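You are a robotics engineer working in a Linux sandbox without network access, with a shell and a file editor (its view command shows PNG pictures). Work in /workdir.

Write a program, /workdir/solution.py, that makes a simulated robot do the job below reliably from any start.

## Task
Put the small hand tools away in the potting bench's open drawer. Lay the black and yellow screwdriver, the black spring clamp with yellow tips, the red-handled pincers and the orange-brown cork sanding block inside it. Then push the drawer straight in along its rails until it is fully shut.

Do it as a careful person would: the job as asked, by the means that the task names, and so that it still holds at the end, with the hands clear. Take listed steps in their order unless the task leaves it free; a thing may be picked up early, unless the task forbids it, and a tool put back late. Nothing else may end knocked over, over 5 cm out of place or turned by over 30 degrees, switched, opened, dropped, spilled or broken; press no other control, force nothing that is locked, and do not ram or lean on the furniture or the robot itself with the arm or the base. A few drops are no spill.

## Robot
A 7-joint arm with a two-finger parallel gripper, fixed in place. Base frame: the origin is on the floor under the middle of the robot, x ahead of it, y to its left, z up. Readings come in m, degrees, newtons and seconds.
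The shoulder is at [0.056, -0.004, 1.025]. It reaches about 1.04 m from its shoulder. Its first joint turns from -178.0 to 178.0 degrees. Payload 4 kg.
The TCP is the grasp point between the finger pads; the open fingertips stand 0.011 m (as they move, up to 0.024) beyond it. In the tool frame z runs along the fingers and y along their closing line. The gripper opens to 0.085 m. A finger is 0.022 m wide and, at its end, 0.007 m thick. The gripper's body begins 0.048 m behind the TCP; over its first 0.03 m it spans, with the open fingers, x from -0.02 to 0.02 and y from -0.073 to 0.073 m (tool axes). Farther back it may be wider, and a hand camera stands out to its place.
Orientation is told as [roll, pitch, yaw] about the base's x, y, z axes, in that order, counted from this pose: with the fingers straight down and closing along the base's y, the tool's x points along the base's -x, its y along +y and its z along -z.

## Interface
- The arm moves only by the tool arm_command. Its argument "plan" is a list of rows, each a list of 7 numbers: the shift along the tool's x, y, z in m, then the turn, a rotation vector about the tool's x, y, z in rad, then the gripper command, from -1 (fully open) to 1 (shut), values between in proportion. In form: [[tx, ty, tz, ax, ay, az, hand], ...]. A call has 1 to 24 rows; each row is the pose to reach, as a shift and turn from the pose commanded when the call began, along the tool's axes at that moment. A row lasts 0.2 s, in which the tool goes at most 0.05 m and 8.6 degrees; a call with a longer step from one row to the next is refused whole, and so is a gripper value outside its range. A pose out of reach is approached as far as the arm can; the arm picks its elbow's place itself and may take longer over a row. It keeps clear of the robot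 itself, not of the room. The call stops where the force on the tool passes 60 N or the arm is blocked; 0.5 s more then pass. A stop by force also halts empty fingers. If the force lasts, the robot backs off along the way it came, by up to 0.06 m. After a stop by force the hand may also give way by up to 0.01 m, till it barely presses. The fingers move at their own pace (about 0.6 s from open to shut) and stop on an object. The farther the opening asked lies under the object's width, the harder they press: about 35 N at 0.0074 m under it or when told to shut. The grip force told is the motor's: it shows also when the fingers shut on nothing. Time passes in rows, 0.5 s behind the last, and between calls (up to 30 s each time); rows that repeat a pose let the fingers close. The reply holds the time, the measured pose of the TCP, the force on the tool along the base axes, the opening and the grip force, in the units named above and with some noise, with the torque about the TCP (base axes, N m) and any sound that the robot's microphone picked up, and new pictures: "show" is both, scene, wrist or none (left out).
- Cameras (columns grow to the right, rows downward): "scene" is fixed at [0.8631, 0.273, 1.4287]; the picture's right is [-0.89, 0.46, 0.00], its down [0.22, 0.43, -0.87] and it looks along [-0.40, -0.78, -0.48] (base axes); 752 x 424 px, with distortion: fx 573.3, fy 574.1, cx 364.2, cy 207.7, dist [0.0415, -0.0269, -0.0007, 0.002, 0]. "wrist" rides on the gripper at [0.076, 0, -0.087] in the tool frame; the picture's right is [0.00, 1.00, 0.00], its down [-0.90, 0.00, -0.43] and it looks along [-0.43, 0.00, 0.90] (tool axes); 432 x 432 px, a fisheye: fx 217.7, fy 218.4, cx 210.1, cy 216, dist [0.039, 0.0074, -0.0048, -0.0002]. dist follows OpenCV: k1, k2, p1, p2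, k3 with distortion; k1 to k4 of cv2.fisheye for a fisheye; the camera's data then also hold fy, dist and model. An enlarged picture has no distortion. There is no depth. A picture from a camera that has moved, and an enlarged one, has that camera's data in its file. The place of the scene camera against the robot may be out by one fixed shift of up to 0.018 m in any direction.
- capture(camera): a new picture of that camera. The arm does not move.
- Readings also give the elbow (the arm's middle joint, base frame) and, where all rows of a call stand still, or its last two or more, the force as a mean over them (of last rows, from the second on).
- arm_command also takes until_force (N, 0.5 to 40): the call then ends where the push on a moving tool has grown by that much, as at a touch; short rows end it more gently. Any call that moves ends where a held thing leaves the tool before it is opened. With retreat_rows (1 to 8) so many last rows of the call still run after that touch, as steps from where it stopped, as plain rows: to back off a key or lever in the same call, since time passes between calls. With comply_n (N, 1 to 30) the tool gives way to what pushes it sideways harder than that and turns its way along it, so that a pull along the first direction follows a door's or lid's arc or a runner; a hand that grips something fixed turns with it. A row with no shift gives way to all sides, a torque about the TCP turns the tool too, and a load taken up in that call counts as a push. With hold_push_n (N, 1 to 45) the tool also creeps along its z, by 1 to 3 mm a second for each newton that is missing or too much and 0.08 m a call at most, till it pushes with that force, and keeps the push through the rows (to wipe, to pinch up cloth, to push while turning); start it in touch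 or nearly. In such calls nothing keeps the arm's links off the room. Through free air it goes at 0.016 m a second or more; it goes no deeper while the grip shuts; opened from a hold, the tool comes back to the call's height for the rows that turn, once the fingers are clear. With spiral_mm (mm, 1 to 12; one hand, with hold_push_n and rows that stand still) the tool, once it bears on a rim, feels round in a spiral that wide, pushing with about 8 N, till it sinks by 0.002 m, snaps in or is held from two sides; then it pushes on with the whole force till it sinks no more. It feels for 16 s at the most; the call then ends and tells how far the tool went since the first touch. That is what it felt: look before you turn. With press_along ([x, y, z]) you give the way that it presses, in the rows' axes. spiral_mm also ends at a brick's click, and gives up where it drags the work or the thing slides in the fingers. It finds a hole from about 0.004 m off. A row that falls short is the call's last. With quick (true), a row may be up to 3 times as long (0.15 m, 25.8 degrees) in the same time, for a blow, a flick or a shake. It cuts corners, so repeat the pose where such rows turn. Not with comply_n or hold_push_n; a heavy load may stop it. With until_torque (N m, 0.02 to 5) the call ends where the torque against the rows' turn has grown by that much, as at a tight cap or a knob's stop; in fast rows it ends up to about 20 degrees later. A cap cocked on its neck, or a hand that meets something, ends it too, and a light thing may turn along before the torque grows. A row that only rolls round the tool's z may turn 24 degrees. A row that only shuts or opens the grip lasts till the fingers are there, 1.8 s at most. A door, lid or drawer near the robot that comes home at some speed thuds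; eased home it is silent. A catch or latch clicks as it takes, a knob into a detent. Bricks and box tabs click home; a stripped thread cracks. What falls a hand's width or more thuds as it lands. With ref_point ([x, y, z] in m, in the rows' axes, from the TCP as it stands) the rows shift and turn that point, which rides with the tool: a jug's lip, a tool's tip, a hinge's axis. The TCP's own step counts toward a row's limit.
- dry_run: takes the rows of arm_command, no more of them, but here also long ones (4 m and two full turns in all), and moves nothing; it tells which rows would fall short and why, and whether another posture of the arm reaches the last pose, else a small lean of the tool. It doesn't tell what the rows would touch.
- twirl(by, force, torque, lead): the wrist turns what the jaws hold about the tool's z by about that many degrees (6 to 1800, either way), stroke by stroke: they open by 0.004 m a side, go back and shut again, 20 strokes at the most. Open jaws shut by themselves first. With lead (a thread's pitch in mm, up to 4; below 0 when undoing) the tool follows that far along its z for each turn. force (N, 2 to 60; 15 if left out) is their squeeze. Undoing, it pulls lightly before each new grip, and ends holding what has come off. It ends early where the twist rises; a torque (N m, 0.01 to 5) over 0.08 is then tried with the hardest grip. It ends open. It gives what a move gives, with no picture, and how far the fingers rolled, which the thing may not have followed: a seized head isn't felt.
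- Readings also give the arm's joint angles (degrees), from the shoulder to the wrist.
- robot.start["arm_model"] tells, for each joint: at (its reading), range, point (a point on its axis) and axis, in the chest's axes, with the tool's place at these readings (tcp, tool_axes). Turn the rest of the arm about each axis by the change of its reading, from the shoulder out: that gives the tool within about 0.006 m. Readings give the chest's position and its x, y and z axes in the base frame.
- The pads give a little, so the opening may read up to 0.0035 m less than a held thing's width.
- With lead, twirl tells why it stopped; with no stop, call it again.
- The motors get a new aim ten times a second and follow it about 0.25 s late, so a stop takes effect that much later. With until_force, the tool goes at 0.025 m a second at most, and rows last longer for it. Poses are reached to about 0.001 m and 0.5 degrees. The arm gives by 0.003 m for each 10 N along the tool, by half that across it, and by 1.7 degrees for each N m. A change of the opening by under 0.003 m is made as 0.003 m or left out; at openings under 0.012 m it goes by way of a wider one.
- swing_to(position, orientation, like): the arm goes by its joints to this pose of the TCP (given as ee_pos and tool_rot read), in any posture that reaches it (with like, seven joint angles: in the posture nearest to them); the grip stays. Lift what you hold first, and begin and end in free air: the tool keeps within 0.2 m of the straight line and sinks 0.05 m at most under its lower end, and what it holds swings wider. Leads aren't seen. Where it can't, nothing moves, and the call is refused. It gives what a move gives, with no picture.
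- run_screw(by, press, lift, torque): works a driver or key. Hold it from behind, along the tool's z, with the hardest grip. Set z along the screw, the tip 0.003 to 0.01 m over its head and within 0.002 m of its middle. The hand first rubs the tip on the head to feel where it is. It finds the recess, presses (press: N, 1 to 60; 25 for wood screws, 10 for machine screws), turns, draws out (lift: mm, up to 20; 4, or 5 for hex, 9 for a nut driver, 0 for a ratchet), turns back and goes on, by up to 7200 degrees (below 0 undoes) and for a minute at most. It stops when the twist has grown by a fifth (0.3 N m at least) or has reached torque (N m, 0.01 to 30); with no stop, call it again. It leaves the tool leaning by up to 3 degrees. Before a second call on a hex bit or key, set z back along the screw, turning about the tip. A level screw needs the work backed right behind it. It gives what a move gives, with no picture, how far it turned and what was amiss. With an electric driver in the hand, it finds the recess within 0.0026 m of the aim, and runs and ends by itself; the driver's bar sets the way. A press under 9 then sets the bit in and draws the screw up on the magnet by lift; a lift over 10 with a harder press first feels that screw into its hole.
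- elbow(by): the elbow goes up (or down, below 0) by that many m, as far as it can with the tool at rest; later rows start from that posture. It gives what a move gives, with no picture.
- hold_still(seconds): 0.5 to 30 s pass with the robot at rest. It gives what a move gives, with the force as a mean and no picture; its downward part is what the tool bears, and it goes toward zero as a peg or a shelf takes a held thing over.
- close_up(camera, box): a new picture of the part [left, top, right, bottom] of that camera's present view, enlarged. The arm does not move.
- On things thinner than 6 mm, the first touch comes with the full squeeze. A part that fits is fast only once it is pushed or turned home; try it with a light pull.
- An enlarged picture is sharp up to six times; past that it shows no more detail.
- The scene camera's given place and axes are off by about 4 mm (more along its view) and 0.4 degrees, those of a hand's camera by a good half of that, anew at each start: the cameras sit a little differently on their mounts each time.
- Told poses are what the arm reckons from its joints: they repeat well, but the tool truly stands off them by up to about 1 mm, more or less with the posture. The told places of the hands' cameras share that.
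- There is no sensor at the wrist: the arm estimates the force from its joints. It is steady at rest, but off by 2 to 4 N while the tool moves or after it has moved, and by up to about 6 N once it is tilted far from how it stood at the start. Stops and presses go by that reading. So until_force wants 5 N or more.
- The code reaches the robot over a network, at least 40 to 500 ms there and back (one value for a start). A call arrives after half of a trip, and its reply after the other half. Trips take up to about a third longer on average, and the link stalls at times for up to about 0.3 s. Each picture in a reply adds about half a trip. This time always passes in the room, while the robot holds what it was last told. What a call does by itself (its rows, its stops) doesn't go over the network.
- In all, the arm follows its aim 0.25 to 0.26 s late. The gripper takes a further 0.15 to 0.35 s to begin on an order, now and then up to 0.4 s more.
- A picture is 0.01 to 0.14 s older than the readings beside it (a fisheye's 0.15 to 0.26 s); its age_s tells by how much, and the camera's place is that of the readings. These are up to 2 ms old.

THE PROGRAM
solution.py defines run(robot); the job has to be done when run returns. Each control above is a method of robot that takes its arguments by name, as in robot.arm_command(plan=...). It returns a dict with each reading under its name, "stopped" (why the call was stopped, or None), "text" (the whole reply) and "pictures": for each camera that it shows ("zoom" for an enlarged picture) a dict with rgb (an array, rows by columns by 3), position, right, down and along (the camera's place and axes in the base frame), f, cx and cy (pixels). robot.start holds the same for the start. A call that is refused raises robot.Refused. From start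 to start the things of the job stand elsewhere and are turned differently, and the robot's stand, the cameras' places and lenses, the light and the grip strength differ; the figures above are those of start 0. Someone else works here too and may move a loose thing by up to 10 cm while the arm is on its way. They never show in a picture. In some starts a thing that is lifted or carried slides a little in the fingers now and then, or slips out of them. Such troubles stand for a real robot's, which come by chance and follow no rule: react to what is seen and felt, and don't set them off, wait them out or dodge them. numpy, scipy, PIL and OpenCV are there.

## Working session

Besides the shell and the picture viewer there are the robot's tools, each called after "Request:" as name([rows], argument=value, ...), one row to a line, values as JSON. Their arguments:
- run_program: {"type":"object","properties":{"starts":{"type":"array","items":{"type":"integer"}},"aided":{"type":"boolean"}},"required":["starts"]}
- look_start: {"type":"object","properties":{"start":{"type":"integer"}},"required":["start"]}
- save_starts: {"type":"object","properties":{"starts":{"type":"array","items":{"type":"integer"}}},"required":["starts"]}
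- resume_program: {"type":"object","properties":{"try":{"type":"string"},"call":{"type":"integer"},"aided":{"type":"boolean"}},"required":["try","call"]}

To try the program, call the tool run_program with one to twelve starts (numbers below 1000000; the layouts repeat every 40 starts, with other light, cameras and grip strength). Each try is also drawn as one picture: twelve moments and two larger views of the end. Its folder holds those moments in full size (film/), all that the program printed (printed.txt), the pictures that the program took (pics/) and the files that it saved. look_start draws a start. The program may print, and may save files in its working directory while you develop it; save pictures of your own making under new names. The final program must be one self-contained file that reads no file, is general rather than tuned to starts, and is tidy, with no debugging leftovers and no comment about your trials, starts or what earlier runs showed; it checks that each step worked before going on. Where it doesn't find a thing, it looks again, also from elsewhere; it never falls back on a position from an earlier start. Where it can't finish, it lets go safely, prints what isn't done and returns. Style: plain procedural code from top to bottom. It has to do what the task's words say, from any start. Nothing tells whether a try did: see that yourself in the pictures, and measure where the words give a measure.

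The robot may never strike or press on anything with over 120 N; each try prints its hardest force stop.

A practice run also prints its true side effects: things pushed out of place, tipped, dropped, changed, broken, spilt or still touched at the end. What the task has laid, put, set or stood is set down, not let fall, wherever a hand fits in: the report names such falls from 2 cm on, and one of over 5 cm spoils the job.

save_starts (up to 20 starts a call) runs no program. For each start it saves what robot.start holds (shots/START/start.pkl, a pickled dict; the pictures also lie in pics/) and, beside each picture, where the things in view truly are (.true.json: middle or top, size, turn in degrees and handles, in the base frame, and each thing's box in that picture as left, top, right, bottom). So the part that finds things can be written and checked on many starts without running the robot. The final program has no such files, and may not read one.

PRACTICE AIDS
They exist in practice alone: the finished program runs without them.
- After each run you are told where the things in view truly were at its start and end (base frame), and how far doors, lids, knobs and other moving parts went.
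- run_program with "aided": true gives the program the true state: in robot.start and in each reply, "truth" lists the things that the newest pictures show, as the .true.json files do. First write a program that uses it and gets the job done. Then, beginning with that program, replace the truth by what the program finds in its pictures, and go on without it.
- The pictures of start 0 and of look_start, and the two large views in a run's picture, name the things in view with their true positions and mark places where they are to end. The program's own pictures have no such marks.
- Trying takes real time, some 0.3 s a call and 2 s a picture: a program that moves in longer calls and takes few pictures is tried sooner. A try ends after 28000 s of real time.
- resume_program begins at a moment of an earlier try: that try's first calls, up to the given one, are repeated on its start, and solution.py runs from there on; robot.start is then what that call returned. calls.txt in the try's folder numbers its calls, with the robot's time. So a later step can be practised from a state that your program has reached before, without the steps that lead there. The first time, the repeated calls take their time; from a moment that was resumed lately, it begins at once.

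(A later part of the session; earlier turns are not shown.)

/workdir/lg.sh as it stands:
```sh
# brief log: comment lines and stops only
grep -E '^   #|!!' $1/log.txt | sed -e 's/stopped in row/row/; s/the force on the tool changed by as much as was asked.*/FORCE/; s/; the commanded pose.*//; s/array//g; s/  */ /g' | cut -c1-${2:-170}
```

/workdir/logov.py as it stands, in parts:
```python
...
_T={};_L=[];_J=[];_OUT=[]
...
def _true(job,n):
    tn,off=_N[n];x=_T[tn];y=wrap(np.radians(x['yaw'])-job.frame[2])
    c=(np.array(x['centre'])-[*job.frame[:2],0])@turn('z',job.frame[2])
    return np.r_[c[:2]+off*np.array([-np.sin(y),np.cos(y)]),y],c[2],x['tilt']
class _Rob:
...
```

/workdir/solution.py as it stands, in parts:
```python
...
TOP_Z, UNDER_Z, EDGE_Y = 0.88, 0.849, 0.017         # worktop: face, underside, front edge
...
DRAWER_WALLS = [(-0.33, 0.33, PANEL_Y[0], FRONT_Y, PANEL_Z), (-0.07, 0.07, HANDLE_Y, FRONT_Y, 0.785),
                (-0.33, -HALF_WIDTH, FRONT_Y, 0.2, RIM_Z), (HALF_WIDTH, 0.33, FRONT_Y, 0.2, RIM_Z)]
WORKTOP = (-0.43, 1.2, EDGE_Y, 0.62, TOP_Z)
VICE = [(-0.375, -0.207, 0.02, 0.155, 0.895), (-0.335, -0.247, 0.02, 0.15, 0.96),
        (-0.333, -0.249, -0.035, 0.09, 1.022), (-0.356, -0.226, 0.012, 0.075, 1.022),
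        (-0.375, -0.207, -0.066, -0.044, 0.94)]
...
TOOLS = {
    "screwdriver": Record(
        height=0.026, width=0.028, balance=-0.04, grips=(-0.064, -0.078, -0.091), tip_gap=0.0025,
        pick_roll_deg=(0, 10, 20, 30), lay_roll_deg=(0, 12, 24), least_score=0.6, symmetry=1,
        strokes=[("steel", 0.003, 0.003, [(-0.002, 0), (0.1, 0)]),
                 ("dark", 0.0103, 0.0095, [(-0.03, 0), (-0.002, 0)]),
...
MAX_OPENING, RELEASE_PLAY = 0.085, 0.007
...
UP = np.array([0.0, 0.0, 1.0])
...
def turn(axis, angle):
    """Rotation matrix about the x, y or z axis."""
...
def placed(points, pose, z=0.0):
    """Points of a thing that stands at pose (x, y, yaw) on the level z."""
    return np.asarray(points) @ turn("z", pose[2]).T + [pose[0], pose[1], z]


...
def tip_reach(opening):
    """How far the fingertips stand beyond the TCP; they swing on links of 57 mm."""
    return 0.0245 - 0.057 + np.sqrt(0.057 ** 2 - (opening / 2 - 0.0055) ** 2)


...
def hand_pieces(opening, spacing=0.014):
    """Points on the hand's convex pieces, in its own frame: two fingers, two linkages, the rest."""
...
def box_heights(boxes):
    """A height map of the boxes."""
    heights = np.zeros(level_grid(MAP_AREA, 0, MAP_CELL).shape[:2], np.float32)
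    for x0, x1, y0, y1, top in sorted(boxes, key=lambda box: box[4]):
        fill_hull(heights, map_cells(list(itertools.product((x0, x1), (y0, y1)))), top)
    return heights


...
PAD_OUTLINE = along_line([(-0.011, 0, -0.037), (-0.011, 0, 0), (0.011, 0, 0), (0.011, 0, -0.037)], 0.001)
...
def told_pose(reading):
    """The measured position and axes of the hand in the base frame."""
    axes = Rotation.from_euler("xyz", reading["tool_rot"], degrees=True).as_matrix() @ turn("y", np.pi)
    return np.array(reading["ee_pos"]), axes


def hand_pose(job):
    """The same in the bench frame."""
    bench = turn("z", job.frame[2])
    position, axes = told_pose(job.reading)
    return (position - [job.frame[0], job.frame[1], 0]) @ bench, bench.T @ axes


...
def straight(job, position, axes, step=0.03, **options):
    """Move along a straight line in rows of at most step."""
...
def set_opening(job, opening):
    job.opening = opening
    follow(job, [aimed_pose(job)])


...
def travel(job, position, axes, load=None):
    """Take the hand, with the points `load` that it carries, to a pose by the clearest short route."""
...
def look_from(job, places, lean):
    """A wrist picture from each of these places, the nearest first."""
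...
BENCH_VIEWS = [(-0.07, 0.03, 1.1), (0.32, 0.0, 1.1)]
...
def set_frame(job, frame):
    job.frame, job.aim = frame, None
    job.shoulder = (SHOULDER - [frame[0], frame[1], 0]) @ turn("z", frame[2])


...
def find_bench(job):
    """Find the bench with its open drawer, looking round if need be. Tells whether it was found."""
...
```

Request:
run_program(starts=[12], aided=true)

```text
start 12: the program ran to its end; ended at 434 s after 220 calls; force stops 0; side effects: none; picture: runs/013_start12/film.png
truly, at the start (base frame, m): cross-head screwdriver middle [0.822, 0.196, 0.893], turned -98.0 degrees; left potting bench drawer inside top [0.612, 0.079, 0.727], turned -90.0 degrees; spring clamp middle [0.782, -0.122, 0.892], turned 76.0 degrees; pincers middle [0.681, -0.219, 0.887], turned -65.0 degrees; sanding block middle [0.71, 0.194, 0.895], turned -129.0 degrees; left potting bench drawer middle [0.515, 0.079, 0.759], slid to 0.3 (shut 0.0, open 0.385); vice screw bar middle [0.558, 0.37, 0.926], turned to 0.0 degrees (shut 0.0, open 200.0); vice jaw middle [0.633, 0.37, 0.95], slid to 0.0 (shut 0.0, open 0.08); folding rule middle [0.484, 0.199, 0.744], turned -90.0 degrees; masking tape middle [0.504, -0.091, 0.739], turned -90.0 degrees; pincers handle middle [0.665, -0.221, 0.887], turned to 0.0 degrees (shut 0.0, open 35.0); pencil middle [0.554, 0.179, 0.731], turned -90.0 degrees
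truly, at the end (base frame, m): cross-head screwdriver middle [0.822, 0.196, 0.893], turned -98.0 degrees; left potting bench drawer inside top [0.612, 0.079, 0.727], turned -90.0 degrees; spring clamp middle [0.795, -0.104, 0.892], turned 75.0 degrees; pincers middle [0.558, -0.167, 0.784], turned -109.0 degrees; sanding block middle [0.71, 0.194, 0.895], turned -129.0 degrees; left potting bench drawer middle [0.515, 0.079, 0.759], slid to 0.3001 (shut 0.0, open 0.385); pincers handle middle [0.546, -0.157, 0.782], turned to 0.0 degrees (shut 0.0, open 35.0); plant label middle [0.85, -0.27, 0.881], turned 0.0 degrees; masking tape middle [0.497, -0.089, 0.739], turned -88.0 degrees; clay plant pot middle [0.828, -0.44, 0.95], turned 0.0 degrees; pot of basil middle [1.048, -0.22, 1.005], turned 0.0 degrees
truly, parts that move: left potting bench drawer slides from 0 (shut) to 385 (open) mm: 300 at the start, 300 to 300.1 on the way, 300.1 at the end; vice screw bar turns from 0 (shut) to 200 (open) degrees: 0 at the start, 0 to 0 on the way, 0 at the end; vice jaw slides from 0 (shut) to 80 (open) mm: 0 at the start, 0 to 0 on the way, 0 at the end; pincers handle turns from 0 (shut) to 35 (open) degrees: 0 at the start, 0 to 35 on the way, 0 at the end
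  -4.  18.2] t0 w44.8 [-4.  -4.2 18.1] t1 w44.8 [-4.  -3.  17.9] t0 w44.8 -0.0
(1, -10, -12, 0.5) err [-0.7 -0.3 -0.7] F [0.2, 1.1, 2.8] 20.8 [0.5, 1.3, -2.7] [-0.02, 0.01, -0.14] 
     [13.  10.9 17.9] t0 w14.0 [13.2 11.3 17.8] t0 w14.0 [13.5 10.9 17.7] t1 w14.0 [13.3 11.  19.3] t5 w14.0 5.6
(-1, -10, -12, 0.5) err [ 0.7 -0.7  5.8] F [-1.2, 0.2, 3.3] 17.0 [-0.9, 1.0, -0.1] [-0.14, -0.22, -0.21] 
     [ 14.9 -21.3  24.4] t0 w13.2 [ 18.  -20.5  42.8] t0 w0.0 [ 17.2 -21.3  42.2] t0 w0.0 [ 17.6 -21.1  42.5] t0 w0.0 1.3
(1, 0, -30, 0.5) err [-0.2  0.1  0.8] F [-0.8, -0.9, 1.6] 21.2 [-0.7, 0.8, -0.4] [-0.02, -0.09, -0.02] 
     [30.3 11.7 19. ] t0 w14.0 [30.6 12.3 19. ] t1 w14.0 [29.9 11.5 26.2] t16 w14.0 [29.6 11.6 26.3] t16 w14.0 35.0
(1, 30, -12, 0.5) err [-0.5  0.4  1. ] F [-2.0, -0.4, 2.4] 20.7 [-1.2, -1.3, 0.2] [0.28, -0.05, 0.03] 
     [ 7.3 11.2 28.5] t0 w14.0 [ 3.8 10.6 33.2] t18 w14.0 [ 4.2 10.5 33.6] t18 w14.0 [ 3.7 10.5 34.3] t17 w14.0 34.7
(-1, 30, -30, 0.5) err [-0.8  0.6 -0.1] F [-2.8, -0.8, 1.8] 15.5 [-1.5, -0.6, 1.5] [0.26, 0.04, 0.01] 
     [ 24.  -19.2  37.1] t0 w0.0 [ 11.3 -19.1  59.3] t0 w0.0 [ 11.4 -18.6  59.3] t0 w0.0 [ 11.4 -19.1  59. ] t0 w0.0 31.3
(0, 0, -7, 0.5) err [-0.2  0.3  0.8] F [-1.4, -0.8, 2.9] 20.9 [-0.2, -0.4, -2.3] [0.24, -0.06, 0.02] 
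     [-3.  10.7 17.2] t0 w14.0 [-3.1 11.5 17.5] t1 w14.0 [-2.9 11.2 17.7] t1 w14.0 [-2.5 11.  17. ] t1 w14.0 26.1
(0, 20, -7, 0.5) err [-0.8  1.   0.5] F [-2.4, -1.1, 4.0] 20.6 [-0.9, -0.7, -2.0] [0.36, -0.05, 0.07] 
     [-3.3 11.5 19.5] t0 w14.0 [-2.9 11.3 20.4] t1 w14.0 [-3.1 10.7 19.3] t1 w14.0 [-3.6 11.3 20. ] t1 w14.0 20.2
(0, -10, -7, -1) err [-0.9  0.6 10.2] F [-2.1, 1.7, 12.0] 17.0 [0.1, 0.3, 1.6] [-0.02, -0.09, -0.03] 
     [ 2.2 12.6 32.1] t0 w0.0 [ 3.4  7.8 33.5] t0 w0.0 [ 3.7  9.8 40.3] t0 w0.0 [ 4.  10.5 40.2] t0 w0.0 -0.0
(0, -10, -14, -1) err [-0.6  0.2  0.8] F [-1.2, 1.0, 2.1] 20.4 [-0.6, 1.1, -2.0] [-0.04, -0.2, -0.07] 
     [ 3.3 -4.  15.9] t0 w45.9 [ 3.1 -3.2 16. ] t0 w45.9 [ 3.1 -3.9 16.1] t0 w45.9 [ 2.8 -3.  16.7] t1 w45.9 -0.0
(0, -10, 0, -1) err [0.1 0.1 1.5] F [-0.7, 0.8, 1.0] 20.6 [0.6, -0.1, -0.9] [0.06, -0.04, -0.02] 
     [-10.9  -3.3  19.5] t0 w43.7 [-11.1  -3.4  19.4] t1 w43.7 [-11.1  -2.9  19.1] t1 w43.7 [-11.6  -3.5  18.9] t1 w43.7 -0.0
(1, 20, -45, 0.5) err [0.3 1.  1.5] F [-0.5, -0.2, 1.9] 17.0 [-0.1, -0.2, 1.1] [0.3, 0.12, -0.01] 
     [41.8 11.7 38.3] t1 w14.0 [-38.8  32.3 104.7] t20 w0.0 [-111.3    1.2  116.7] t28 w0.0 [-111.9    2.1  116.9] t28 w0.0 0.0
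```

```bash
cd /workdir && grep -E "^(6[89]|7[0-3]|8[2-9]) " runs/012_start12/log.txt | sed 's/<stow:pincers//; s/:pincers//g' | cut -c1-200; echo; grep -E "^(119|12[0-5]) " runs/012_start14/log.txt | sed 's/<stow:pincers//; s/:pincers//g'| cut -c1-200; sed -n 70,73p runs/012_start12/calls.txt | cut -c1-300; head -c 1500 runs/013_start12/printed.txt
```

```text
69 204.3 straight<reach_round<pick_up [308.6  69.5 904.5] F [-0.7, -0.7, 2.7] w 0.0683 0.0 [-25  63  -1  29  -8  94 -40]
70 206.2 set_opening<pick_up [308.   69.  905.2] F [-0.3, -0.7, 1.9] w 0.0445 20.8 [-25  62  -1  30  -8  93 -40]
71 208.1 straight<pick_up [308.7  69.  959.8] F [0.1, 0.9, 1.3] w 0.0336 0.1 [-25  63  -1  18  -9 104 -41] !! stopped in row 5: the held thing left the tool; the commanded pose is now the measured one
72 209.6 is_holding<pick_up [308.5  69.1 959.8] F [0.1, 0.9, 1.4] w 0.0 15.8 [-25  63  -1  18  -9 104 -41]
73 210.1 straight<rise_clear<stow_tools [308.5  68.9 962.9] F [-0.1, 0.5, 1.4] w 0.0 15.5 [-25  63  -1  17  -9 104 -42] !! stopped in row 1: the held thing left the tool; the commanded pose is now the
82 247.3 straight<reach_round<pick_up [317.   50.3 903.7] F [-1.0, -0.1, 2.3] w 0.068 0.2 [-25  61   2  32  -9  94 -45]
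83 249.1 set_opening<pick_up [317.   50.3 903.9] F [-0.4, -0.3, 2.1] w 0.0448 21.2 [-25  61   2  32  -9  94 -45]
84 250.7 straight<pick_up [317.2  50.4 958.9] F [0.3, 0.1, -2.7] w 0.0448 20.8 [-25  62   2  22  -9 104 -47]
86 256.3 travel<lay_down [ 47.8  75.7 958.8] F [-0.9, -0.8, -0.7] w 0.0448 20.7 [ -6  47 -28  56  27  78  87]
87 259.1 travel<lay_down [  78.1 -100.4  949.1] F [-1.0, -0.6, -2.4] w 0.044 19.8 [-19  25 -35 100  27  58 103]
89 261.7 straight<lay_down [  78.1 -100.3  897.1] F [-1.4, -0.1, 2.0] w 0.0339 0.1 [-17  29 -32 105  32  50  98] !! heard: thud stopped in row 4: the held thing left the tool; the commanded pose is no

120 400.6 straight<reach_round<pick_up [404.5  87.2 904.8] F [-0.2, -0.1, 2.7] w 0.068 0.1 [-57  73  40  22  -3  69 -69]
121 402.4 set_opening<pick_up [405.1  87.3 905. ] F [-1.6, -1.5, 1.3] w 0.0441 31.2 [-57  73  40  21  -3  70 -68]
122 404.1 straight<pick_up [403.3  83.6 960. ] F [-0.4, -1.5, -1.9] w 0.0441 30.2 [-60  71  39  13  -3  78 -66]
124 406.5 travel<lay_down [337.7  65.5 989.8] F [0.2, -0.9, 1.9] w 0.016 2.6 [-60  65  32  14  -6  88 -38] !! heard: thud stopped in row 6: the held thing left the tool; the commanded pose is now the 
125 408.2 is_holding<stow_next [337.5  65.6 989.7] F [0.0, -1.6, 1.1] w 0.0 16.5 [-60  66  32  13  -6  88 -38]
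70 206.2 s arm_command
71 208.1 s arm_command
72 209.6 s hold_still
73 210.1 s arm_command
{'name': 'pincers', 'centre': [0.681, -0.219, 0.887], 'size': [0.214, 0.045, 0.015], 'yaw': -65.0, 'tilt': 0, 'foot_top_z': [0.879, 0.895]} {'name': 'pincers handle', 'centre': [0.665, -0.221, 0.887], 'handles': [[0.637, -0.177, 0.887]], 'moves': 'turns', 'axis': [0.0, 0.0, 1.0], 'pivot': [0.709, -0.287, 0.888], 'now': 0.0, 'shut_open': [0.0, 35.0]}
(0, -10, -7, 0.5) err [ 0.5 -0.6  0.2] F [0.7, -0.6, 1.2] 21.0 [-0.5, 0.1, -2.0] [-0.01, -0.08, -0.12] 
     [-3.9 -3.7 18.2] t0 w44.8 [-4.  -4.  18.2] t0 w44.8 [-4.  -4.2 18.1] t1 w44.8 [-4.  -3.  17.9] t0 w44.8 -0.0
(1, -10, -12, 0.5) err [-0.7 -0.3 -0.7] F [0.2, 1.1, 2.8] 20.8 [0.5, 1.3, -2.7] [-0.02, 0.01, -0.14] 
     [13.  10.9 17.9] t0 w14.0 [13.2 11.3 17.8] t0 w14.0 [13.5 10.9 17.7] t1 w14.0 [13.3 11.  19.3] t5 w14.0 5.6
(-1, -10, -12, 0.5) err [ 0.7 -0.7  5.8] F [-1.2, 0.2, 3.3] 17.0 [-0.9, 1.0, -0.1] [-0.14, -0.22, -0.21] 
     [ 14.9 -21.3  24.4] t0 w13.2 [ 18.  -20.5  42.8] t0 w0.0 [ 17.2 -21.3  42.2] t0 w0.0 [ 17.6 -21.1  42.5] t0 w0.0 1.3
(1, 0, -30, 0.5) err [-0.2  0.1  0.8] F [-0.8, -0.9, 1.6] 21.2 [-0.7, 0.8, -0.4] [-0.02, -0.09, -0.02] 
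     [30.3 11.7 19. ] t0 w14.0 [30.6 12.3 19. ] t1 w14.0 [29.9 11.5 26.2] t16 w14.0 [29.6 11.6 26.3] t16 w14.0 35.0
(1, 30, -12, 0.5) err [-0.5  0.4  1. ] F [-2.0, -0.4, 2.4] 20.7 [-1.2, -1.3, 0.2] [0.28, -0.05, 0.03] 
     [ 7.3 11.2 28.5] t0 w14.0 [ 3.8 10.6 33.2] t18 w14.0 [ 4.2 10.5 33.6] t18 w14.0 [ 3.7 10.5 34.3] t17 w14.0 34.7
(-1, 30, -30, 0.5) err [-0.8  0.6 -0.1] F [-2.8
```

```bash
cd /workdir && cat > tmp/exp3.py <<'E'

def run(robot):
    robot=_Rob(robot)
    job = Record(robot=robot, reading=robot.start, opening=0, camera_offset=np.zeros(3),sightings={})
    set_frame(job,np.zeros(3))
    def state(tag):
        robot.capture(camera='wrist');t=_T['pincers'];p,a=told_pose(job.reading)
        print(tag,job.reading['clock'],'%s t%s w%.1f'%(((np.array(t['centre'])-p)@a*1000).round(1),t['tilt'],job.reading['gripper_width']*1000),job.reading['grasp_force'],job.reading['ft_force'])
    P,A=hand_pose(job)
    state('grip')
    for h in (0.01,0.02,0.055):
        straight(job,P+h*UP,A,0.012);state(h)
        for k in range(3):
            job.reading=robot.hold_still(seconds=1);state(' ')
E
cat src/*.py logov.py tmp/exp3.py > solution.py
```

```text
(no output)
```

Request:
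resume_program(try="012_start12", call=70, aided=true)

```text
start 12: the program ran to its end; ended at 225 s after 25 calls; force stops 0; side effects: none; picture: runs/014_start12/film.png
truly, at the start (base frame, m): cross-head screwdriver middle [0.822, 0.196, 0.893], turned -98.0 degrees; left potting bench drawer inside top [0.612, 0.079, 0.727], turned -90.0 degrees; spring clamp middle [0.782, -0.122, 0.892], turned 76.0 degrees; pincers middle [0.681, -0.219, 0.887], turned -65.0 degrees; sanding block middle [0.71, 0.194, 0.895], turned -129.0 degrees; left potting bench drawer middle [0.515, 0.079, 0.759], slid to 0.3 (shut 0.0, open 0.385); vice screw bar middle [0.558, 0.37, 0.926], turned to 0.0 degrees (shut 0.0, open 200.0); vice jaw middle [0.633, 0.37, 0.95], slid to 0.0 (shut 0.0, open 0.08); folding rule middle [0.484, 0.199, 0.744], turned -90.0 degrees; masking tape middle [0.504, -0.091, 0.739], turned -90.0 degrees; pincers handle middle [0.665, -0.221, 0.887], turned to 0.0 degrees (shut 0.0, open 35.0); pencil middle [0.554, 0.179, 0.731], turned -90.0 degrees
truly, at the end (base frame, m): cross-head screwdriver middle [0.474, 0.077, 0.74], turned 105.0 degrees; left potting bench drawer inside top [0.612, 0.079, 0.727], turned -90.0 degrees; spring clamp middle [0.602, 0.04, 0.739], turned 169.0 degrees; pincers middle [0.674, -0.224, 0.887], turned -67.0 degrees; sanding block middle [0.71, 0.194, 0.895], turned -129.0 degrees; left potting bench drawer middle [0.515, 0.079, 0.759], slid to 0.3 (shut 0.0, open 0.385); pincers handle middle [0.658, -0.224, 0.887], turned to 0.0 degrees (shut 0.0, open 35.0); plant label middle [0.85, -0.27, 0.881], turned 0.0 degrees; clay plant pot middle [0.828, -0.44, 0.95], turned 0.0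 degrees; masking tape middle [0.504, -0.091, 0.739], turned -90.0 degrees; pot of basil middle [1.048, -0.22, 1.005], turned 0.0 degrees; soil scoop middle [0.828, -0.61, 0.901], turned 0.0 degrees; plant saucer middle [1.048, -0.44, 0.894], turned 0.0 degrees
truly, parts that move: left potting bench drawer slides from 0 (shut) to 385 (open) mm: 300 at the start, 300 to 300 on the way, 300 at the end; vice screw bar turns from 0 (shut) to 200 (open) degrees: 0 at the start, 0 to 0 on the way, 0 at the end; vice jaw slides from 0 (shut) to 80 (open) mm: 0 at the start, 0 to 0 on the way, 0 at the end; pincers handle turns from 0 (shut) to 35 (open) degrees: 0 at the start, 0 to 0 on the way, 0 at the end; right potting bench drawer slides from 0 (shut) to 385 (open) mm: 0 at the start, 0 to 0 on the way, 0 at the end
grip 206.2 [-4.1 -3.4 19.5] t0 w44.5 20.5 [-0.3, -0.7, 1.9]
0.01 207.0 [-4.6 -3.1 19.3] t0 w44.5 20.9 [0.1, 0.1, -2.1]
  208.7 [-4.2 -3.8 19.7] t0 w44.5 20.2 [0.3, 0.0, -1.8]
  210.3 [-4.3 -3.8 19.6] t0 w44.5 20.9 [0.2, 0.1, -1.8]
  212.0 [-4.3 -3.8 19.6] t0 w44.5 20.9 [0.3, 0.0, -1.8]
0.02 212.9 [-4.1 -3.  19.9] t0 w44.5 21.1 [-0.7, 1.1, -1.9]
  214.6 [-4.2 -3.1 19.1] t0 w44.5 20.8 [-0.6, 1.0, -2.0]
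  216.2 [-4.2 -3.1 19.1] t0 w44.5 20.6 [-0.7, 0.9, -2.0]
  217.9 [-4.2 -3.1 19.1] t0 w44.5 20.9 [-0.6, 1.0, -2.0]
0.055 219.4 [ 6.5 10.2 72.8] t0 w33.9 0.1 [-0.2, 0.3, 2.1]
  221.1 [ 6.7  9.9 72.7] t0 w0.0 16.8 [-0.5, 0.3, 1.7]
  222.7 [ 6.7  9.9 72.7] t0 w0.0 16.7 [-0.6, 0.4, 1.7]
  224.5 [ 6.7  9.9 72.7] t0 w0.0 17.1 [-0.5, 0.3, 1.7]
```

```bash
cd /workdir && cat > tmp/exp3.py <<'E'

def run(robot):
    robot=_Rob(robot)
    job = Record(robot=robot, reading=robot.start, opening=0, camera_offset=np.zeros(3),sightings={})
    set_frame(job,np.zeros(3))
    def state(tag):
        robot.capture(camera='wrist');t=_T['pincers'];p,a=told_pose(job.reading)
        print(tag,job.reading['clock'],'%s t%s w%.1f'%(((np.array(t['centre'])-p)@a*1000).round(1),t['tilt'],job.reading['gripper_width']*1000),job.reading['grasp_force'],job.reading['ft_force'][2])
    P,A=hand_pose(job)
    state('grip')
    straight(job,P+0.055*UP,A,0.012);state('up')
    for k in range(8):
        job.reading=robot.hold_still(seconds=1);state(' ')
    for k in range(8):
        straight(job,P+0.055*UP+[-0.03,0,0.03]*np.array(1-k%2),A,0.025);state('m')
E
cat src/*.py logov.py tmp/exp3.py > solution.py
```

```text
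(no output)
```

Request:
resume_program(try="012_start12", call=83, aided=true)

```text
start 12: the program ran to its end; ended at 272 s after 35 calls; force stops 0; side effects: pincers was dropped, not set down; picture: runs/015_start12/film.png
truly, at the start (base frame, m): cross-head screwdriver middle [0.822, 0.196, 0.893], turned -98.0 degrees; left potting bench drawer inside top [0.612, 0.079, 0.727], turned -90.0 degrees; spring clamp middle [0.782, -0.122, 0.892], turned 76.0 degrees; pincers middle [0.681, -0.219, 0.887], turned -65.0 degrees; sanding block middle [0.71, 0.194, 0.895], turned -129.0 degrees; left potting bench drawer middle [0.515, 0.079, 0.759], slid to 0.3 (shut 0.0, open 0.385); vice screw bar middle [0.558, 0.37, 0.926], turned to 0.0 degrees (shut 0.0, open 200.0); vice jaw middle [0.633, 0.37, 0.95], slid to 0.0 (shut 0.0, open 0.08); folding rule middle [0.484, 0.199, 0.744], turned -90.0 degrees; masking tape middle [0.504, -0.091, 0.739], turned -90.0 degrees; pincers handle middle [0.665, -0.221, 0.887], turned to 0.0 degrees (shut 0.0, open 35.0); pencil middle [0.554, 0.179, 0.731], turned -90.0 degrees
truly, at the end (base frame, m): cross-head screwdriver middle [0.474, 0.077, 0.74], turned 105.0 degrees; left potting bench drawer inside top [0.612, 0.079, 0.727], turned -90.0 degrees; spring clamp middle [0.602, 0.04, 0.739], turned 169.0 degrees; pincers middle [0.68, -0.232, 0.887], turned -72.0 degrees; sanding block middle [0.71, 0.194, 0.895], turned -129.0 degrees; left potting bench drawer middle [0.515, 0.079, 0.759], slid to 0.3 (shut 0.0, open 0.385); pincers handle middle [0.663, -0.232, 0.887], turned to 0.5 degrees (shut 0.0, open 35.0); plant label middle [0.85, -0.27, 0.881], turned 0.0 degrees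; clay plant pot middle [0.828, -0.44, 0.95], turned 0.0 degrees; masking tape middle [0.504, -0.091, 0.739], turned -90.0 degrees; pot of basil middle [1.048, -0.22, 1.005], turned 0.0 degrees; soil scoop middle [0.828, -0.61, 0.901], turned 0.0 degrees; plant saucer middle [1.048, -0.44, 0.894], turned 0.0 degrees
truly, parts that move: left potting bench drawer slides from 0 (shut) to 385 (open) mm: 300 at the start, 300 to 300 on the way, 300 at the end; vice screw bar turns from 0 (shut) to 200 (open) degrees: 0 at the start, 0 to 0 on the way, 0 at the end; vice jaw slides from 0 (shut) to 80 (open) mm: 0 at the start, 0 to 0 on the way, 0 at the end; pincers handle turns from 0 (shut) to 35 (open) degrees: 0 at the start, 0 to 0.5 on the way, 0.5 at the end
grip 248.7 [  7.  -17.9  31.8] t0 w0.0 10.9 10.8
up 249.8 [ 11.7 -19.5  50.7] t0 w0.0 15.3 1.2
  251.5 [ 11.8 -19.5  50.8] t0 w0.0 14.8 1.3
  253.2 [ 11.7 -19.5  50.7] t0 w0.0 15.4 1.4
  254.8 [ 11.7 -19.5  50.7] t0 w0.0 15.5 1.4
  256.4 [ 11.7 -19.5  50.7] t0 w0.0 15.7 1.4
  258.1 [ 11.7 -19.5  50.7] t0 w0.0 15.6 1.3
  259.7 [ 11.7 -19.5  50.7] t0 w0.0 15.5 1.4
  261.3 [ 11.7 -19.5  50.7] t0 w0.0 15.3 1.4
  263.0 [ 11.7 -19.5  50.7] t0 w0.0 15.4 1.3
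m 264.2 [ 31.6 -45.6 114.2] t0 w0.0 15.0 0.8
m 265.2 [ 16.8 -17.8  85.7] t0 w0.0 15.6 1.8
m 266.3 [ 31.4 -45.2 113.8] t0 w0.0 15.8 1.2
m 267.3 [ 17.3 -18.2  86.2] t0 w0.0 15.6 1.3
m 268.4 [ 31.5 -45.5 113.6] t0 w0.0 15.2 1.5
m 269.4 [ 17.4 -17.6  86.3] t0 w0.0 15.3 1.6
m 270.5 [ 31.5 -45.6 113.6] t0 w0.0 15.6 0.0
m 271.5 [ 17.  -17.4  85.8] t0 w0.0 14.9 1.6
```

Request:
resume_program(try="011_start9", call=59, aided=true)

```text
start 9: the program ran to its end; ended at 218 s after 35 calls; force stops 0; side effects: none; picture: runs/016_start9/film.png
truly, at the start (base frame, m): cross-head screwdriver middle [0.593, 0.473, 0.893], turned 48.0 degrees; left potting bench drawer inside top [0.412, 0.524, 0.727], turned -45.0 degrees; spring clamp middle [0.438, 0.636, 0.892], turned -26.0 degrees; pincers middle [0.565, 0.562, 0.887], turned -131.0 degrees; sanding block middle [0.501, 0.739, 0.895], turned -84.0 degrees; left potting bench drawer middle [0.344, 0.455, 0.759], slid to 0.3 (shut 0.0, open 0.385)
truly, at the end (base frame, m): cross-head screwdriver middle [0.381, 0.443, 0.74], turned 65.0 degrees; left potting bench drawer inside top [0.412, 0.524, 0.727], turned -45.0 degrees; spring clamp middle [0.601, 0.333, 0.739], turned -135.0 degrees; pincers middle [0.556, 0.564, 0.887], turned -133.0 degrees; sanding block middle [0.501, 0.739, 0.895], turned -84.0 degrees; left potting bench drawer middle [0.344, 0.455, 0.759], slid to 0.3 (shut 0.0, open 0.385); pincers handle middle [0.546, 0.581, 0.887], turned to 3.2 degrees (shut 0.0, open 35.0); plant label middle [0.827, 0.445, 0.881], turned 45.0 degrees; rag middle [0.722, 0.833, 0.883], its own corners [[0.528, 0.835, 0.883], [0.712, 0.646, 0.884], [0.906, 0.829, 0.883], [0.722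, 1.018, 0.884]], 100% lying open; masking tape middle [0.456, 0.327, 0.739], turned -45.0 degrees; pencil middle [0.301, 0.554, 0.731], turned -45.0 degrees; pot of basil middle [0.932, 0.62, 1.005], turned 45.0 degrees; vice jaw middle [0.221, 0.744, 0.95], slid to 0.0 (shut 0.0, open 0.08); folding rule middle [0.237, 0.518, 0.744], turned -45.0 degrees; vice screw bar middle [0.168, 0.691, 0.926], turned to 0.0 degrees (shut 0.0, open 200.0)
truly, parts that move: left potting bench drawer slides from 0 (shut) to 385 (open) mm: 300 at the start, 300 to 300 on the way, 300 at the end; vice screw bar turns from 0 (shut) to 200 (open) degrees: 0 at the start, 0 to 0 on the way, 0 at the end; vice jaw slides from 0 (shut) to 80 (open) mm: 0 at the start, 0 to 0 on the way, 0 at the end; pincers handle turns from 0 (shut) to 35 (open) degrees: 0 at the start, 0 to 3.2 on the way, 3.2 at the end
grip 190.0 [ 3.3  5.1 21.7] t0 w43.2 40.7 1.3
up 192.0 [-0.2  4.9 31.2] t25 w41.2 38.9 -2.0
  193.9 [-0.1  4.9 31.1] t24 w41.2 39.3 -1.2
  195.7 [-0.5  4.9 32. ] t24 w41.2 38.8 -0.9
  197.5 [-0.5  4.9 31.9] t24 w41.2 39.4 -1.2
  199.3 [-0.1  4.9 30.9] t25 w41.2 38.7 -1.7
  201.2 [ 0.   4.9 31. ] t25 w41.2 38.9 -1.8
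  203.0 [-0.   4.9 31.1] t24 w41.2 39.0 -1.3
  204.8 [-0.6  4.9 32. ] t24 w41.2 39.0 -1.2
  206.7 [-0.   4.9 31. ] t25 w41.2 38.9 -2.0
m 207.9 [-3.4  5.5 34.8] t41 w40.8 38.7 -2.1
m 209.1 [ 0.5  5.2 32.3] t24 w40.8 39.0 -1.2
m 211.1 [-3.6  4.7 35.5] t40 w40.8 37.9 -1.9
m 212.5 [-18.8  -2.2  70.5] t0 w0.0 13.9 0.9
m 213.8 [-11.3  19.9 106.5] t0 w0.0 32.5 -0.9
m 215.1 [-19.8  -2.3  72. ] t0 w0.0 32.9 -0.3
m 216.3 [-11.   19.7 106.3] t0 w0.0 32.7 1.0
m 217.5 [-20.8  -2.6  72. ] t0 w0.0 32.8 0.2
```

```bash
cd /workdir && cat > tmp/exp2.py <<'E'

def run(robot):
    robot=_Rob(robot)
    job = Record(robot=robot, reading=robot.start, opening=MAX_OPENING, camera_offset=np.zeros(3),
                 drawer=box_heights(DRAWER_WALLS), bench=box_heights([WORKTOP, *VICE]),
                 sightings={}, failures=[], refused_berths=[])
    find_bench(job)
    name='pincers';tool=TOOLS[name]
    for pitch in PROBE:
        A=turn('z',np.pi/2)@turn('x',np.pi)@turn('y',np.radians(pitch));job.opening=0.045
        low=(np.vstack(hand_pieces(0.045,1)[:4])@A[2]).min();P=np.array([0.08,0.07,TOP_Z-low])
        travel(job,P+0.03*UP,A);straight(job,P+0.003*UP,A,0.006);o=[]
        for g in (1,0,-1,-2,-3,-4,-5,-6,-7):
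            straight(job,P+g/1000*UP,A);job.reading=robot.hold_still(seconds=0.5);o.append('%d:%.1f/%.1f'%(g,(hand_pose(job)[0][2]-P[2])*1000,job.reading['ft_force'][2]))
        print(pitch,*o);straight(job,P+0.05*UP,A)
    look_from(job,BENCH_VIEWS[1:],0.55)
    def state():
        robot.capture(camera='wrist');t=_T['pincers'];p,a=told_pose(job.reading);h=_T.get('pincers handle',{})
        return '%s t%s w%.1f'%(((np.array(t['centre'])-p)@a*1000).round(1)[::2],t['tilt'],job.reading['gripper_width']*1000)
    for pitch,xc,gap in CASES:
        robot.capture(camera='wrist')
        pose,z,tilt=_true(job,name)
        if z<TOP_Z or tilt>20: print('lost');break
        width=0.045
        ha=turn('x',np.pi)@turn('y',np.radians(pitch))
        lowest=(np.vstack(hand_pieces(width,1)[:4])@ha[2]).min()
        off=UP*(-0.007-lowest)
        pad=(PAD_OUTLINE+tip_reach(width)*UP)@ha.T+off
        off+=[xc/1000-(pad[:,0]+300*pad[:,2]**2).min(),0,gap/1000]
        P=placed(off,pose,TOP_Z+0.007);A=turn('z',pose[2])@ha
        job.opening=0.075
        travel(job,P+0.04*UP,A)
        straight(job,P,A,0.008)
        set_opening(job,0)
        e=hand_pose(job)[0]-P
        F=job.reading['ft_force'];o=[state()]
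        straight(job,P+0.055*UP,A,0.012);o.append(state())
        pose=np.array([0.17,0.085,0.1]);P=placed(off,pose,TOP_Z+0.007);A=turn('z',pose[2])@ha
        if job.reading['gripper_width']>0.035:
            for k in range(2):
                straight(job,P+[-0.06,0.02,0.08],turn('z',0.5)@A,0.025);straight(job,P+0.055*UP,A,0.025)
            o.append(state())
            straight(job,P+0.002*UP,A,0.01)
            set_opening(job,0.066)
        print((pitch,xc,gap),'ez %.1f'%(e[2]*1000),'F',F[2],*o)
        straight(job,P+0.07*UP,A)
PROBE=(0,20)
CASES=[(p,-7,-3) for p in (0,-10,10,-20,20,-30,30,0,-10,10,-20,20)]
E
cat src/*.py logov.py tmp/exp2.py > solution.py
```

```text
(no output)
```

Request:
run_program(starts=[12], aided=true)

```text
start 12: the program ran to its end; ended at 271 s after 226 calls; force stops 0; side effects: none; picture: runs/017_start12/film.png
truly, at the start (base frame, m): cross-head screwdriver middle [0.822, 0.196, 0.893], turned -98.0 degrees; left potting bench drawer inside top [0.612, 0.079, 0.727], turned -90.0 degrees; spring clamp middle [0.782, -0.122, 0.892], turned 76.0 degrees; pincers middle [0.681, -0.219, 0.887], turned -65.0 degrees; sanding block middle [0.71, 0.194, 0.895], turned -129.0 degrees; left potting bench drawer middle [0.515, 0.079, 0.759], slid to 0.3 (shut 0.0, open 0.385); vice screw bar middle [0.558, 0.37, 0.926], turned to 0.0 degrees (shut 0.0, open 200.0); vice jaw middle [0.633, 0.37, 0.95], slid to 0.0 (shut 0.0, open 0.08); folding rule middle [0.484, 0.199, 0.744], turned -90.0 degrees; masking tape middle [0.504, -0.091, 0.739], turned -90.0 degrees; pincers handle middle [0.665, -0.221, 0.887], turned to 0.0 degrees (shut 0.0, open 35.0); pencil middle [0.554, 0.179, 0.731], turned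 -90.0 degrees
truly, at the end (base frame, m): cross-head screwdriver middle [0.822, 0.196, 0.893], turned -98.0 degrees; left potting bench drawer inside top [0.612, 0.079, 0.727], turned -90.0 degrees; spring clamp middle [0.841, -0.105, 0.892], turned 46.0 degrees; pincers middle [0.697, -0.088, 0.887], turned -84.0 degrees; sanding block middle [0.71, 0.194, 0.895], turned -129.0 degrees; left potting bench drawer middle [0.515, 0.079, 0.759], slid to 0.3 (shut 0.0, open 0.385); pincers handle middle [0.682, -0.084, 0.887], turned to -0.0 degrees (shut 0.0, open 35.0); plant label middle [0.85, -0.27, 0.881], turned 0.0 degrees; masking tape middle [0.504, -0.091, 0.739], turned -90.0 degrees; clay plant pot middle [0.828, -0.44, 0.95], turned 0.0 degrees; pot of basil middle [1.048, -0.22, 1.005], turned 0.0 degrees; pencil middle [0.554, 0.179, 0.731], turned -90.0 degrees; rag middle [1.049, 0.079, 0.883], its own corners [[0.914, 0.217, 0.883], [0.91, -0.047, 0.884], [1.177, -0.054, 0.883], [1.18, 0.21, 0.884]], 100% lying open; folding rule middle [0.484, 0.199, 0.744], turned -90.0 degrees
truly, parts that move: left potting bench drawer slides from 0 (shut) to 385 (open) mm: 300 at the start, 300 to 300 on the way, 300 at the end; vice screw bar turns from 0 (shut) to 200 (open) degrees: 0 at the start, 0 to 0 on the way, 0 at the end; vice jaw slides from 0 (shut) to 80 (open) mm: 0 at the start, 0 to 0 on the way, 0 at the end; pincers handle turns from 0 (shut) to 35 (open) degrees: 0 at the start, 0 to 0 on the way, -0 at the end
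0 1:0.5/2.9 0:-0.0/4.0 -1:-0.0/5.2 -2:-0.0/6.7 -3:-0.0/8.1 -4:-0.4/13.9 -5:-0.7/21.2 -6:-0.9/28.4 -7:-1.2/36.9
20 1:1.0/1.4 0:0.3/1.9 -1:0.2/4.2 -2:0.1/5.8 -3:0.1/7.3 -4:-0.0/12.5 -5:-0.2/17.8 -6:-0.7/25.9 -7:-1.2/32.9
(0, -7, -3) ez 3.4 F 5.1 [-4.2 15.3] t0 w44.5 [-3.6 14.4] t0 w44.5 [-10.3  17.6] t0 w43.7
(-10, -7, -3) ez 3.0 F 5.2 [-4.5 17.6] t0 w44.8 [-4.  17.3] t0 w44.8 [-7.8 18.3] t1 w44.0
(10, -7, -3) ez 2.9 F 5.2 [-3.6 16. ] t0 w44.8 [-3.4 15.5] t0 w44.8 [-5.2 16.7] t1 w44.5
(-20, -7, -3) ez 3.3 F 4.5 [-5.5 20.7] t0 w43.7 [-5.3 20.8] t0 w43.7 [-5.5 20.6] t0 w44.0
(20, -7, -3) ez 3.1 F 5.5 [-3.8 17.1] t0 w44.8 [-3.4 16.5] t0 w44.8 [-7.1 18.6] t1 w44.0
(-30, -7, -3) ez 3.3 F 6.1 [ 0.3 20.4] t0 w43.7 [-0.8 20. ] t0 w43.7 [ 0.4 19.6] t0 w43.7
(30, -7, -3) ez 2.8 F 5.8 [-3.7 17.8] t0 w44.8 [-3.7 17.9] t0 w44.8 [-3.7 18. ] t0 w44.8
(0, -7, -3) ez 3.1 F 3.7 [-4.3 15. ] t0 w44.5 [-4.5 14.5] t0 w44.5 [-3.9 14.7] t0 w44.5
(-10, -7, -3) ez 3.0 F 6.3 [-3.3 17.4] t0 w44.8 [-4.3 16.7] t0 w44.8 [-4.1 17.8] t0 w44.8
(10, -7, -3) ez 3.1 F 3.4 [-4.  16.1] t0 w44.5 [-3.8 15.6] t0 w44.5 [-4.5 15.8] t0 w44.5
(-20, -7, -3) ez 3.5 F 5.4 [-4.9 20.8] t0 w43.7 [-5.1 20.6] t0 w43.7 [-4.5 20.6] t1 w43.7
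(20, -7, -3) ez 3.0 F 6.7 [-3.  17.3] t0 w44.8 [-2.7 17.2] t0 w44.8 [-5.4 19.5] t1 w44.5
```

```bash
cd /workdir && sh lg.sh runs/012_start10 150 | sed -n 6,20p; sh lg.sh runs/012_start13 150 | grep -v "follow_tools\|pick_up\|lay_down\|fit_bench"; cat tmp/plan.py
```

```text
 # choose_berth screwdriver (([ 18., -156., -130.]), 'g0.727 slide 0.000 cost 0.6 grip 0.1', ([180.013, 0. , -64. , 0. , 22. ]), ([ 0., -0.]))
 # follow_tools [scre [ 58.9 75.3 146.3] T 0.89/1.00 err[-1.6 0.3 0.2]]
 # follow_tools [scre [ 58.8 75.5 146. ] T 0.86/0.95 err[-1.5 0.2 -0.1]]
 # pick_up screwdriver True
 # held screwdriver [-56. -1. 13.] tilt 1
 # held screwdriver [-56. 0. 14.] tilt 1
 # held screwdriver [-51. 0. -10.] tilt 28
24 96.8 straight<lay_down:screwdriver<stow:screwdriver [ 53.7 -115.2 773.7] F [-0.6, 0.3, -0.5] w 0.0276 21.1 [ 34 41 -2 104 2 35 -32] !! row 12: FORC
 # lay_down screwdriver False
 # choose_berth screwdriver (([ -36., -24., -180.]), 'g0.727 slide 0.000 cost 2.9 grip 0.1', ([180.013, 0. , -64. , 0. , 22. ]), ([-0., 24.]))
 # held screwdriver [-46. -0. -16.] tilt 33
 # held screwdriver [-46. -0. -16.] tilt 33
33 122.2 straight<lay_down:screwdriver<stow:screwdriver [ 17.1 -28.7 764.9] F [1.5, 1.1, 1.8] w 0.0248 20.1 [ 37 43 -3 113 -14 0 -70] !! row 16: FORCE
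 # lay_down screwdriver True
 # follow_tools [scre [ -42.6 -25.2 -174.4] D 0.84/1.00 err[ 2.1 -1.2 -0.5]]
 # refine_frame True err [-0.5 -2.3 -0.4] cam [-0.895 -2.167 -3.21 ]
 # refine_frame True err [-0. -1.1 -0.2] cam [-0.065 -2.12 -2.349]
 # survey [scre [-23.7 137.5 90.4] T 0.84/1.00 err[-1.1 1.9 0.2]] [spri [ 84.6 121.5 259.8] T 0.72/1.00 err[-1. -0.5 -1.4]] [pinc [254.1 160.4 79.4] T
 # choose_berth screwdriver (([ 30., -75., 130.]), 'g0.727 slide 0.000 cost 0.8 grip 0.0', ([ 0., 0., -64., 0., 22.]), ([9., 8.]))
 # held screwdriver [52. 0. 12.] tilt 1
 # held screwdriver [53. 0. 13.] tilt 12
 # held screwdriver [52. -0. 13.] tilt 12
 # choose_berth spring clamp (([234., 6., -90.]), 'g0.727 slide 0.090 cost 18.1 grip 3.0', ([ 0. , -20.001, 15. , -4. , 22. ]), ([-4., 20.]))
 # choose_berth spring clamp (([240., 3., -90.]), 'g0.727 slide 0.081 cost 16.7 grip 6.3', ([ 0. , -20.001, 15. , -8.001, 22. ]), ([ 5., 20.]))
 # held spring clamp [-26. -22. 25.] tilt 1
 # held spring clamp [-26. -22. 25.] tilt 13
 # held spring clamp [-26. -21. 25.] tilt 13
 # choose_berth pincers (([ 99., -27., 10.]), 'g0.727 slide 0.009 cost 11.3 grip 1.6', ([ 0. , 30.002, -7. , 0. , 22. ]), ([27., 21.]))
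 # held pincers [-8. -4. 17.] tilt 0
 # held pincers [-8. -4. 16.] tilt 18
 # held pincers [-8. -4. 16.] tilt 18
 # choose_berth sanding block (([-75., 9., -90.]), 'g0.727 slide 0.072 cost 8.9 grip 1.7', ([180.013, 40.003, 3. , 0. , 22. ]), ([ 0., 40.]))
 # held sanding block [11. 0. 21.] tilt 0
 # held sanding block [10. -0. 22.] tilt 0
 # held sanding block [11. -1. 21.] tilt 0
106 334.1 straight<shut_drawer<do_job [ -0.1 14.8 775.1] F [0.5, -0.3, -0.7] w 0.0201 0.2 [ 84 53 42 118 41 -29 -65] !! heard: click row 19: FORCE
 # shut_drawer True [-0. 0.012 0.778]
from dev import *
import time,sys
m=load('abce');np.set_printoptions(precision=3,suppress=True)
low=m.box_heights(m.DRAWER_WALLS+[(-0.33,0.33,0.085,0.3,0.8),(-0.2375,-0.0025,-0.1365,-0.1195,0.761),(-0.186,-0.014,-0.062,-0.054,0.735)])
cv2.circle(low,tuple(np.round(m.map_cells([0.17,-0.108])).astype(int)),19,0.752,-1)
top=m.box_heights([m.WORKTOP]+m.VICE);cv2.circle(top,tuple(np.round(m.map_cells([0.52,0.225])).astype(int)),29,1.02,-1)
ims=[]
for s in range(int(sys.argv[1]),28,2):
    t0=time.time();t=truth(s);fr=frame(t);job=m.Record(shoulder=np.r_[tob(fr,m.SHOULDER),1.025])
    S={n:m.Record(pose=toolpose(t,fr,n),ground=0.88) for n in m.TOOLS};ch=[];names=list(S)
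    for k,n in enumerate(names):
        H=m.with_tools(np.maximum(low,top),{o:S[o] for o in names[k+1:]})
        G=m.grips_for(job,n,S[n],m.free_room(H,0.88))
        rooms=m.Record(ground=0.727,floor=m.free_room(low,0.727),whole=m.free_room(H,0.727))
        B=m.berths_for(job,n,G,rooms)
        if B: ch.append(B)
        else: print('  NONE',n,len(G))
    t1=time.time();L,c=m.arrange(ch)
    print(s,round(t1-t0,1),round(time.time()-t1,1),'cost %.1f'%c,[f"{len(B)} {b.cost:.1f}/{b.grip.cost:.1f} p{np.degrees(b.grip.style[1]):.0f} r{np.degrees(b.grip.style[3]):.0f}" for b,B in zip(L,ch)],flush=True)
    im=np.repeat((np.clip((low-0.7)*2000,0,255)).astype(np.uint8)[...,None],3,2)
    for b in L:
        cv2.polylines(im,[np.round(m.map_cells(b.outline)).astype(np.int32)],True,(255,255,0))
        for q in m.map_cells(b.fingers): cv2.circle(im,tuple(np.round(q).astype(int)),0,(255,0,0))
        cv2.line(im,*[tuple(np.round(m.map_cells(q)).astype(int)) for q in (b.position,b.position-0.1*b.axes[:,2])],(0,255,0))
    ims.append(cv2.resize(im[70:182,68:292][::-1].copy(),None,fx=1.5,fy=1.5));cv2.putText(ims[-1],str(s),(15,30),0,0.5,(255,0,255))
sheet(ims,4,f'tmp/a{sys.argv[1]}.png')
```

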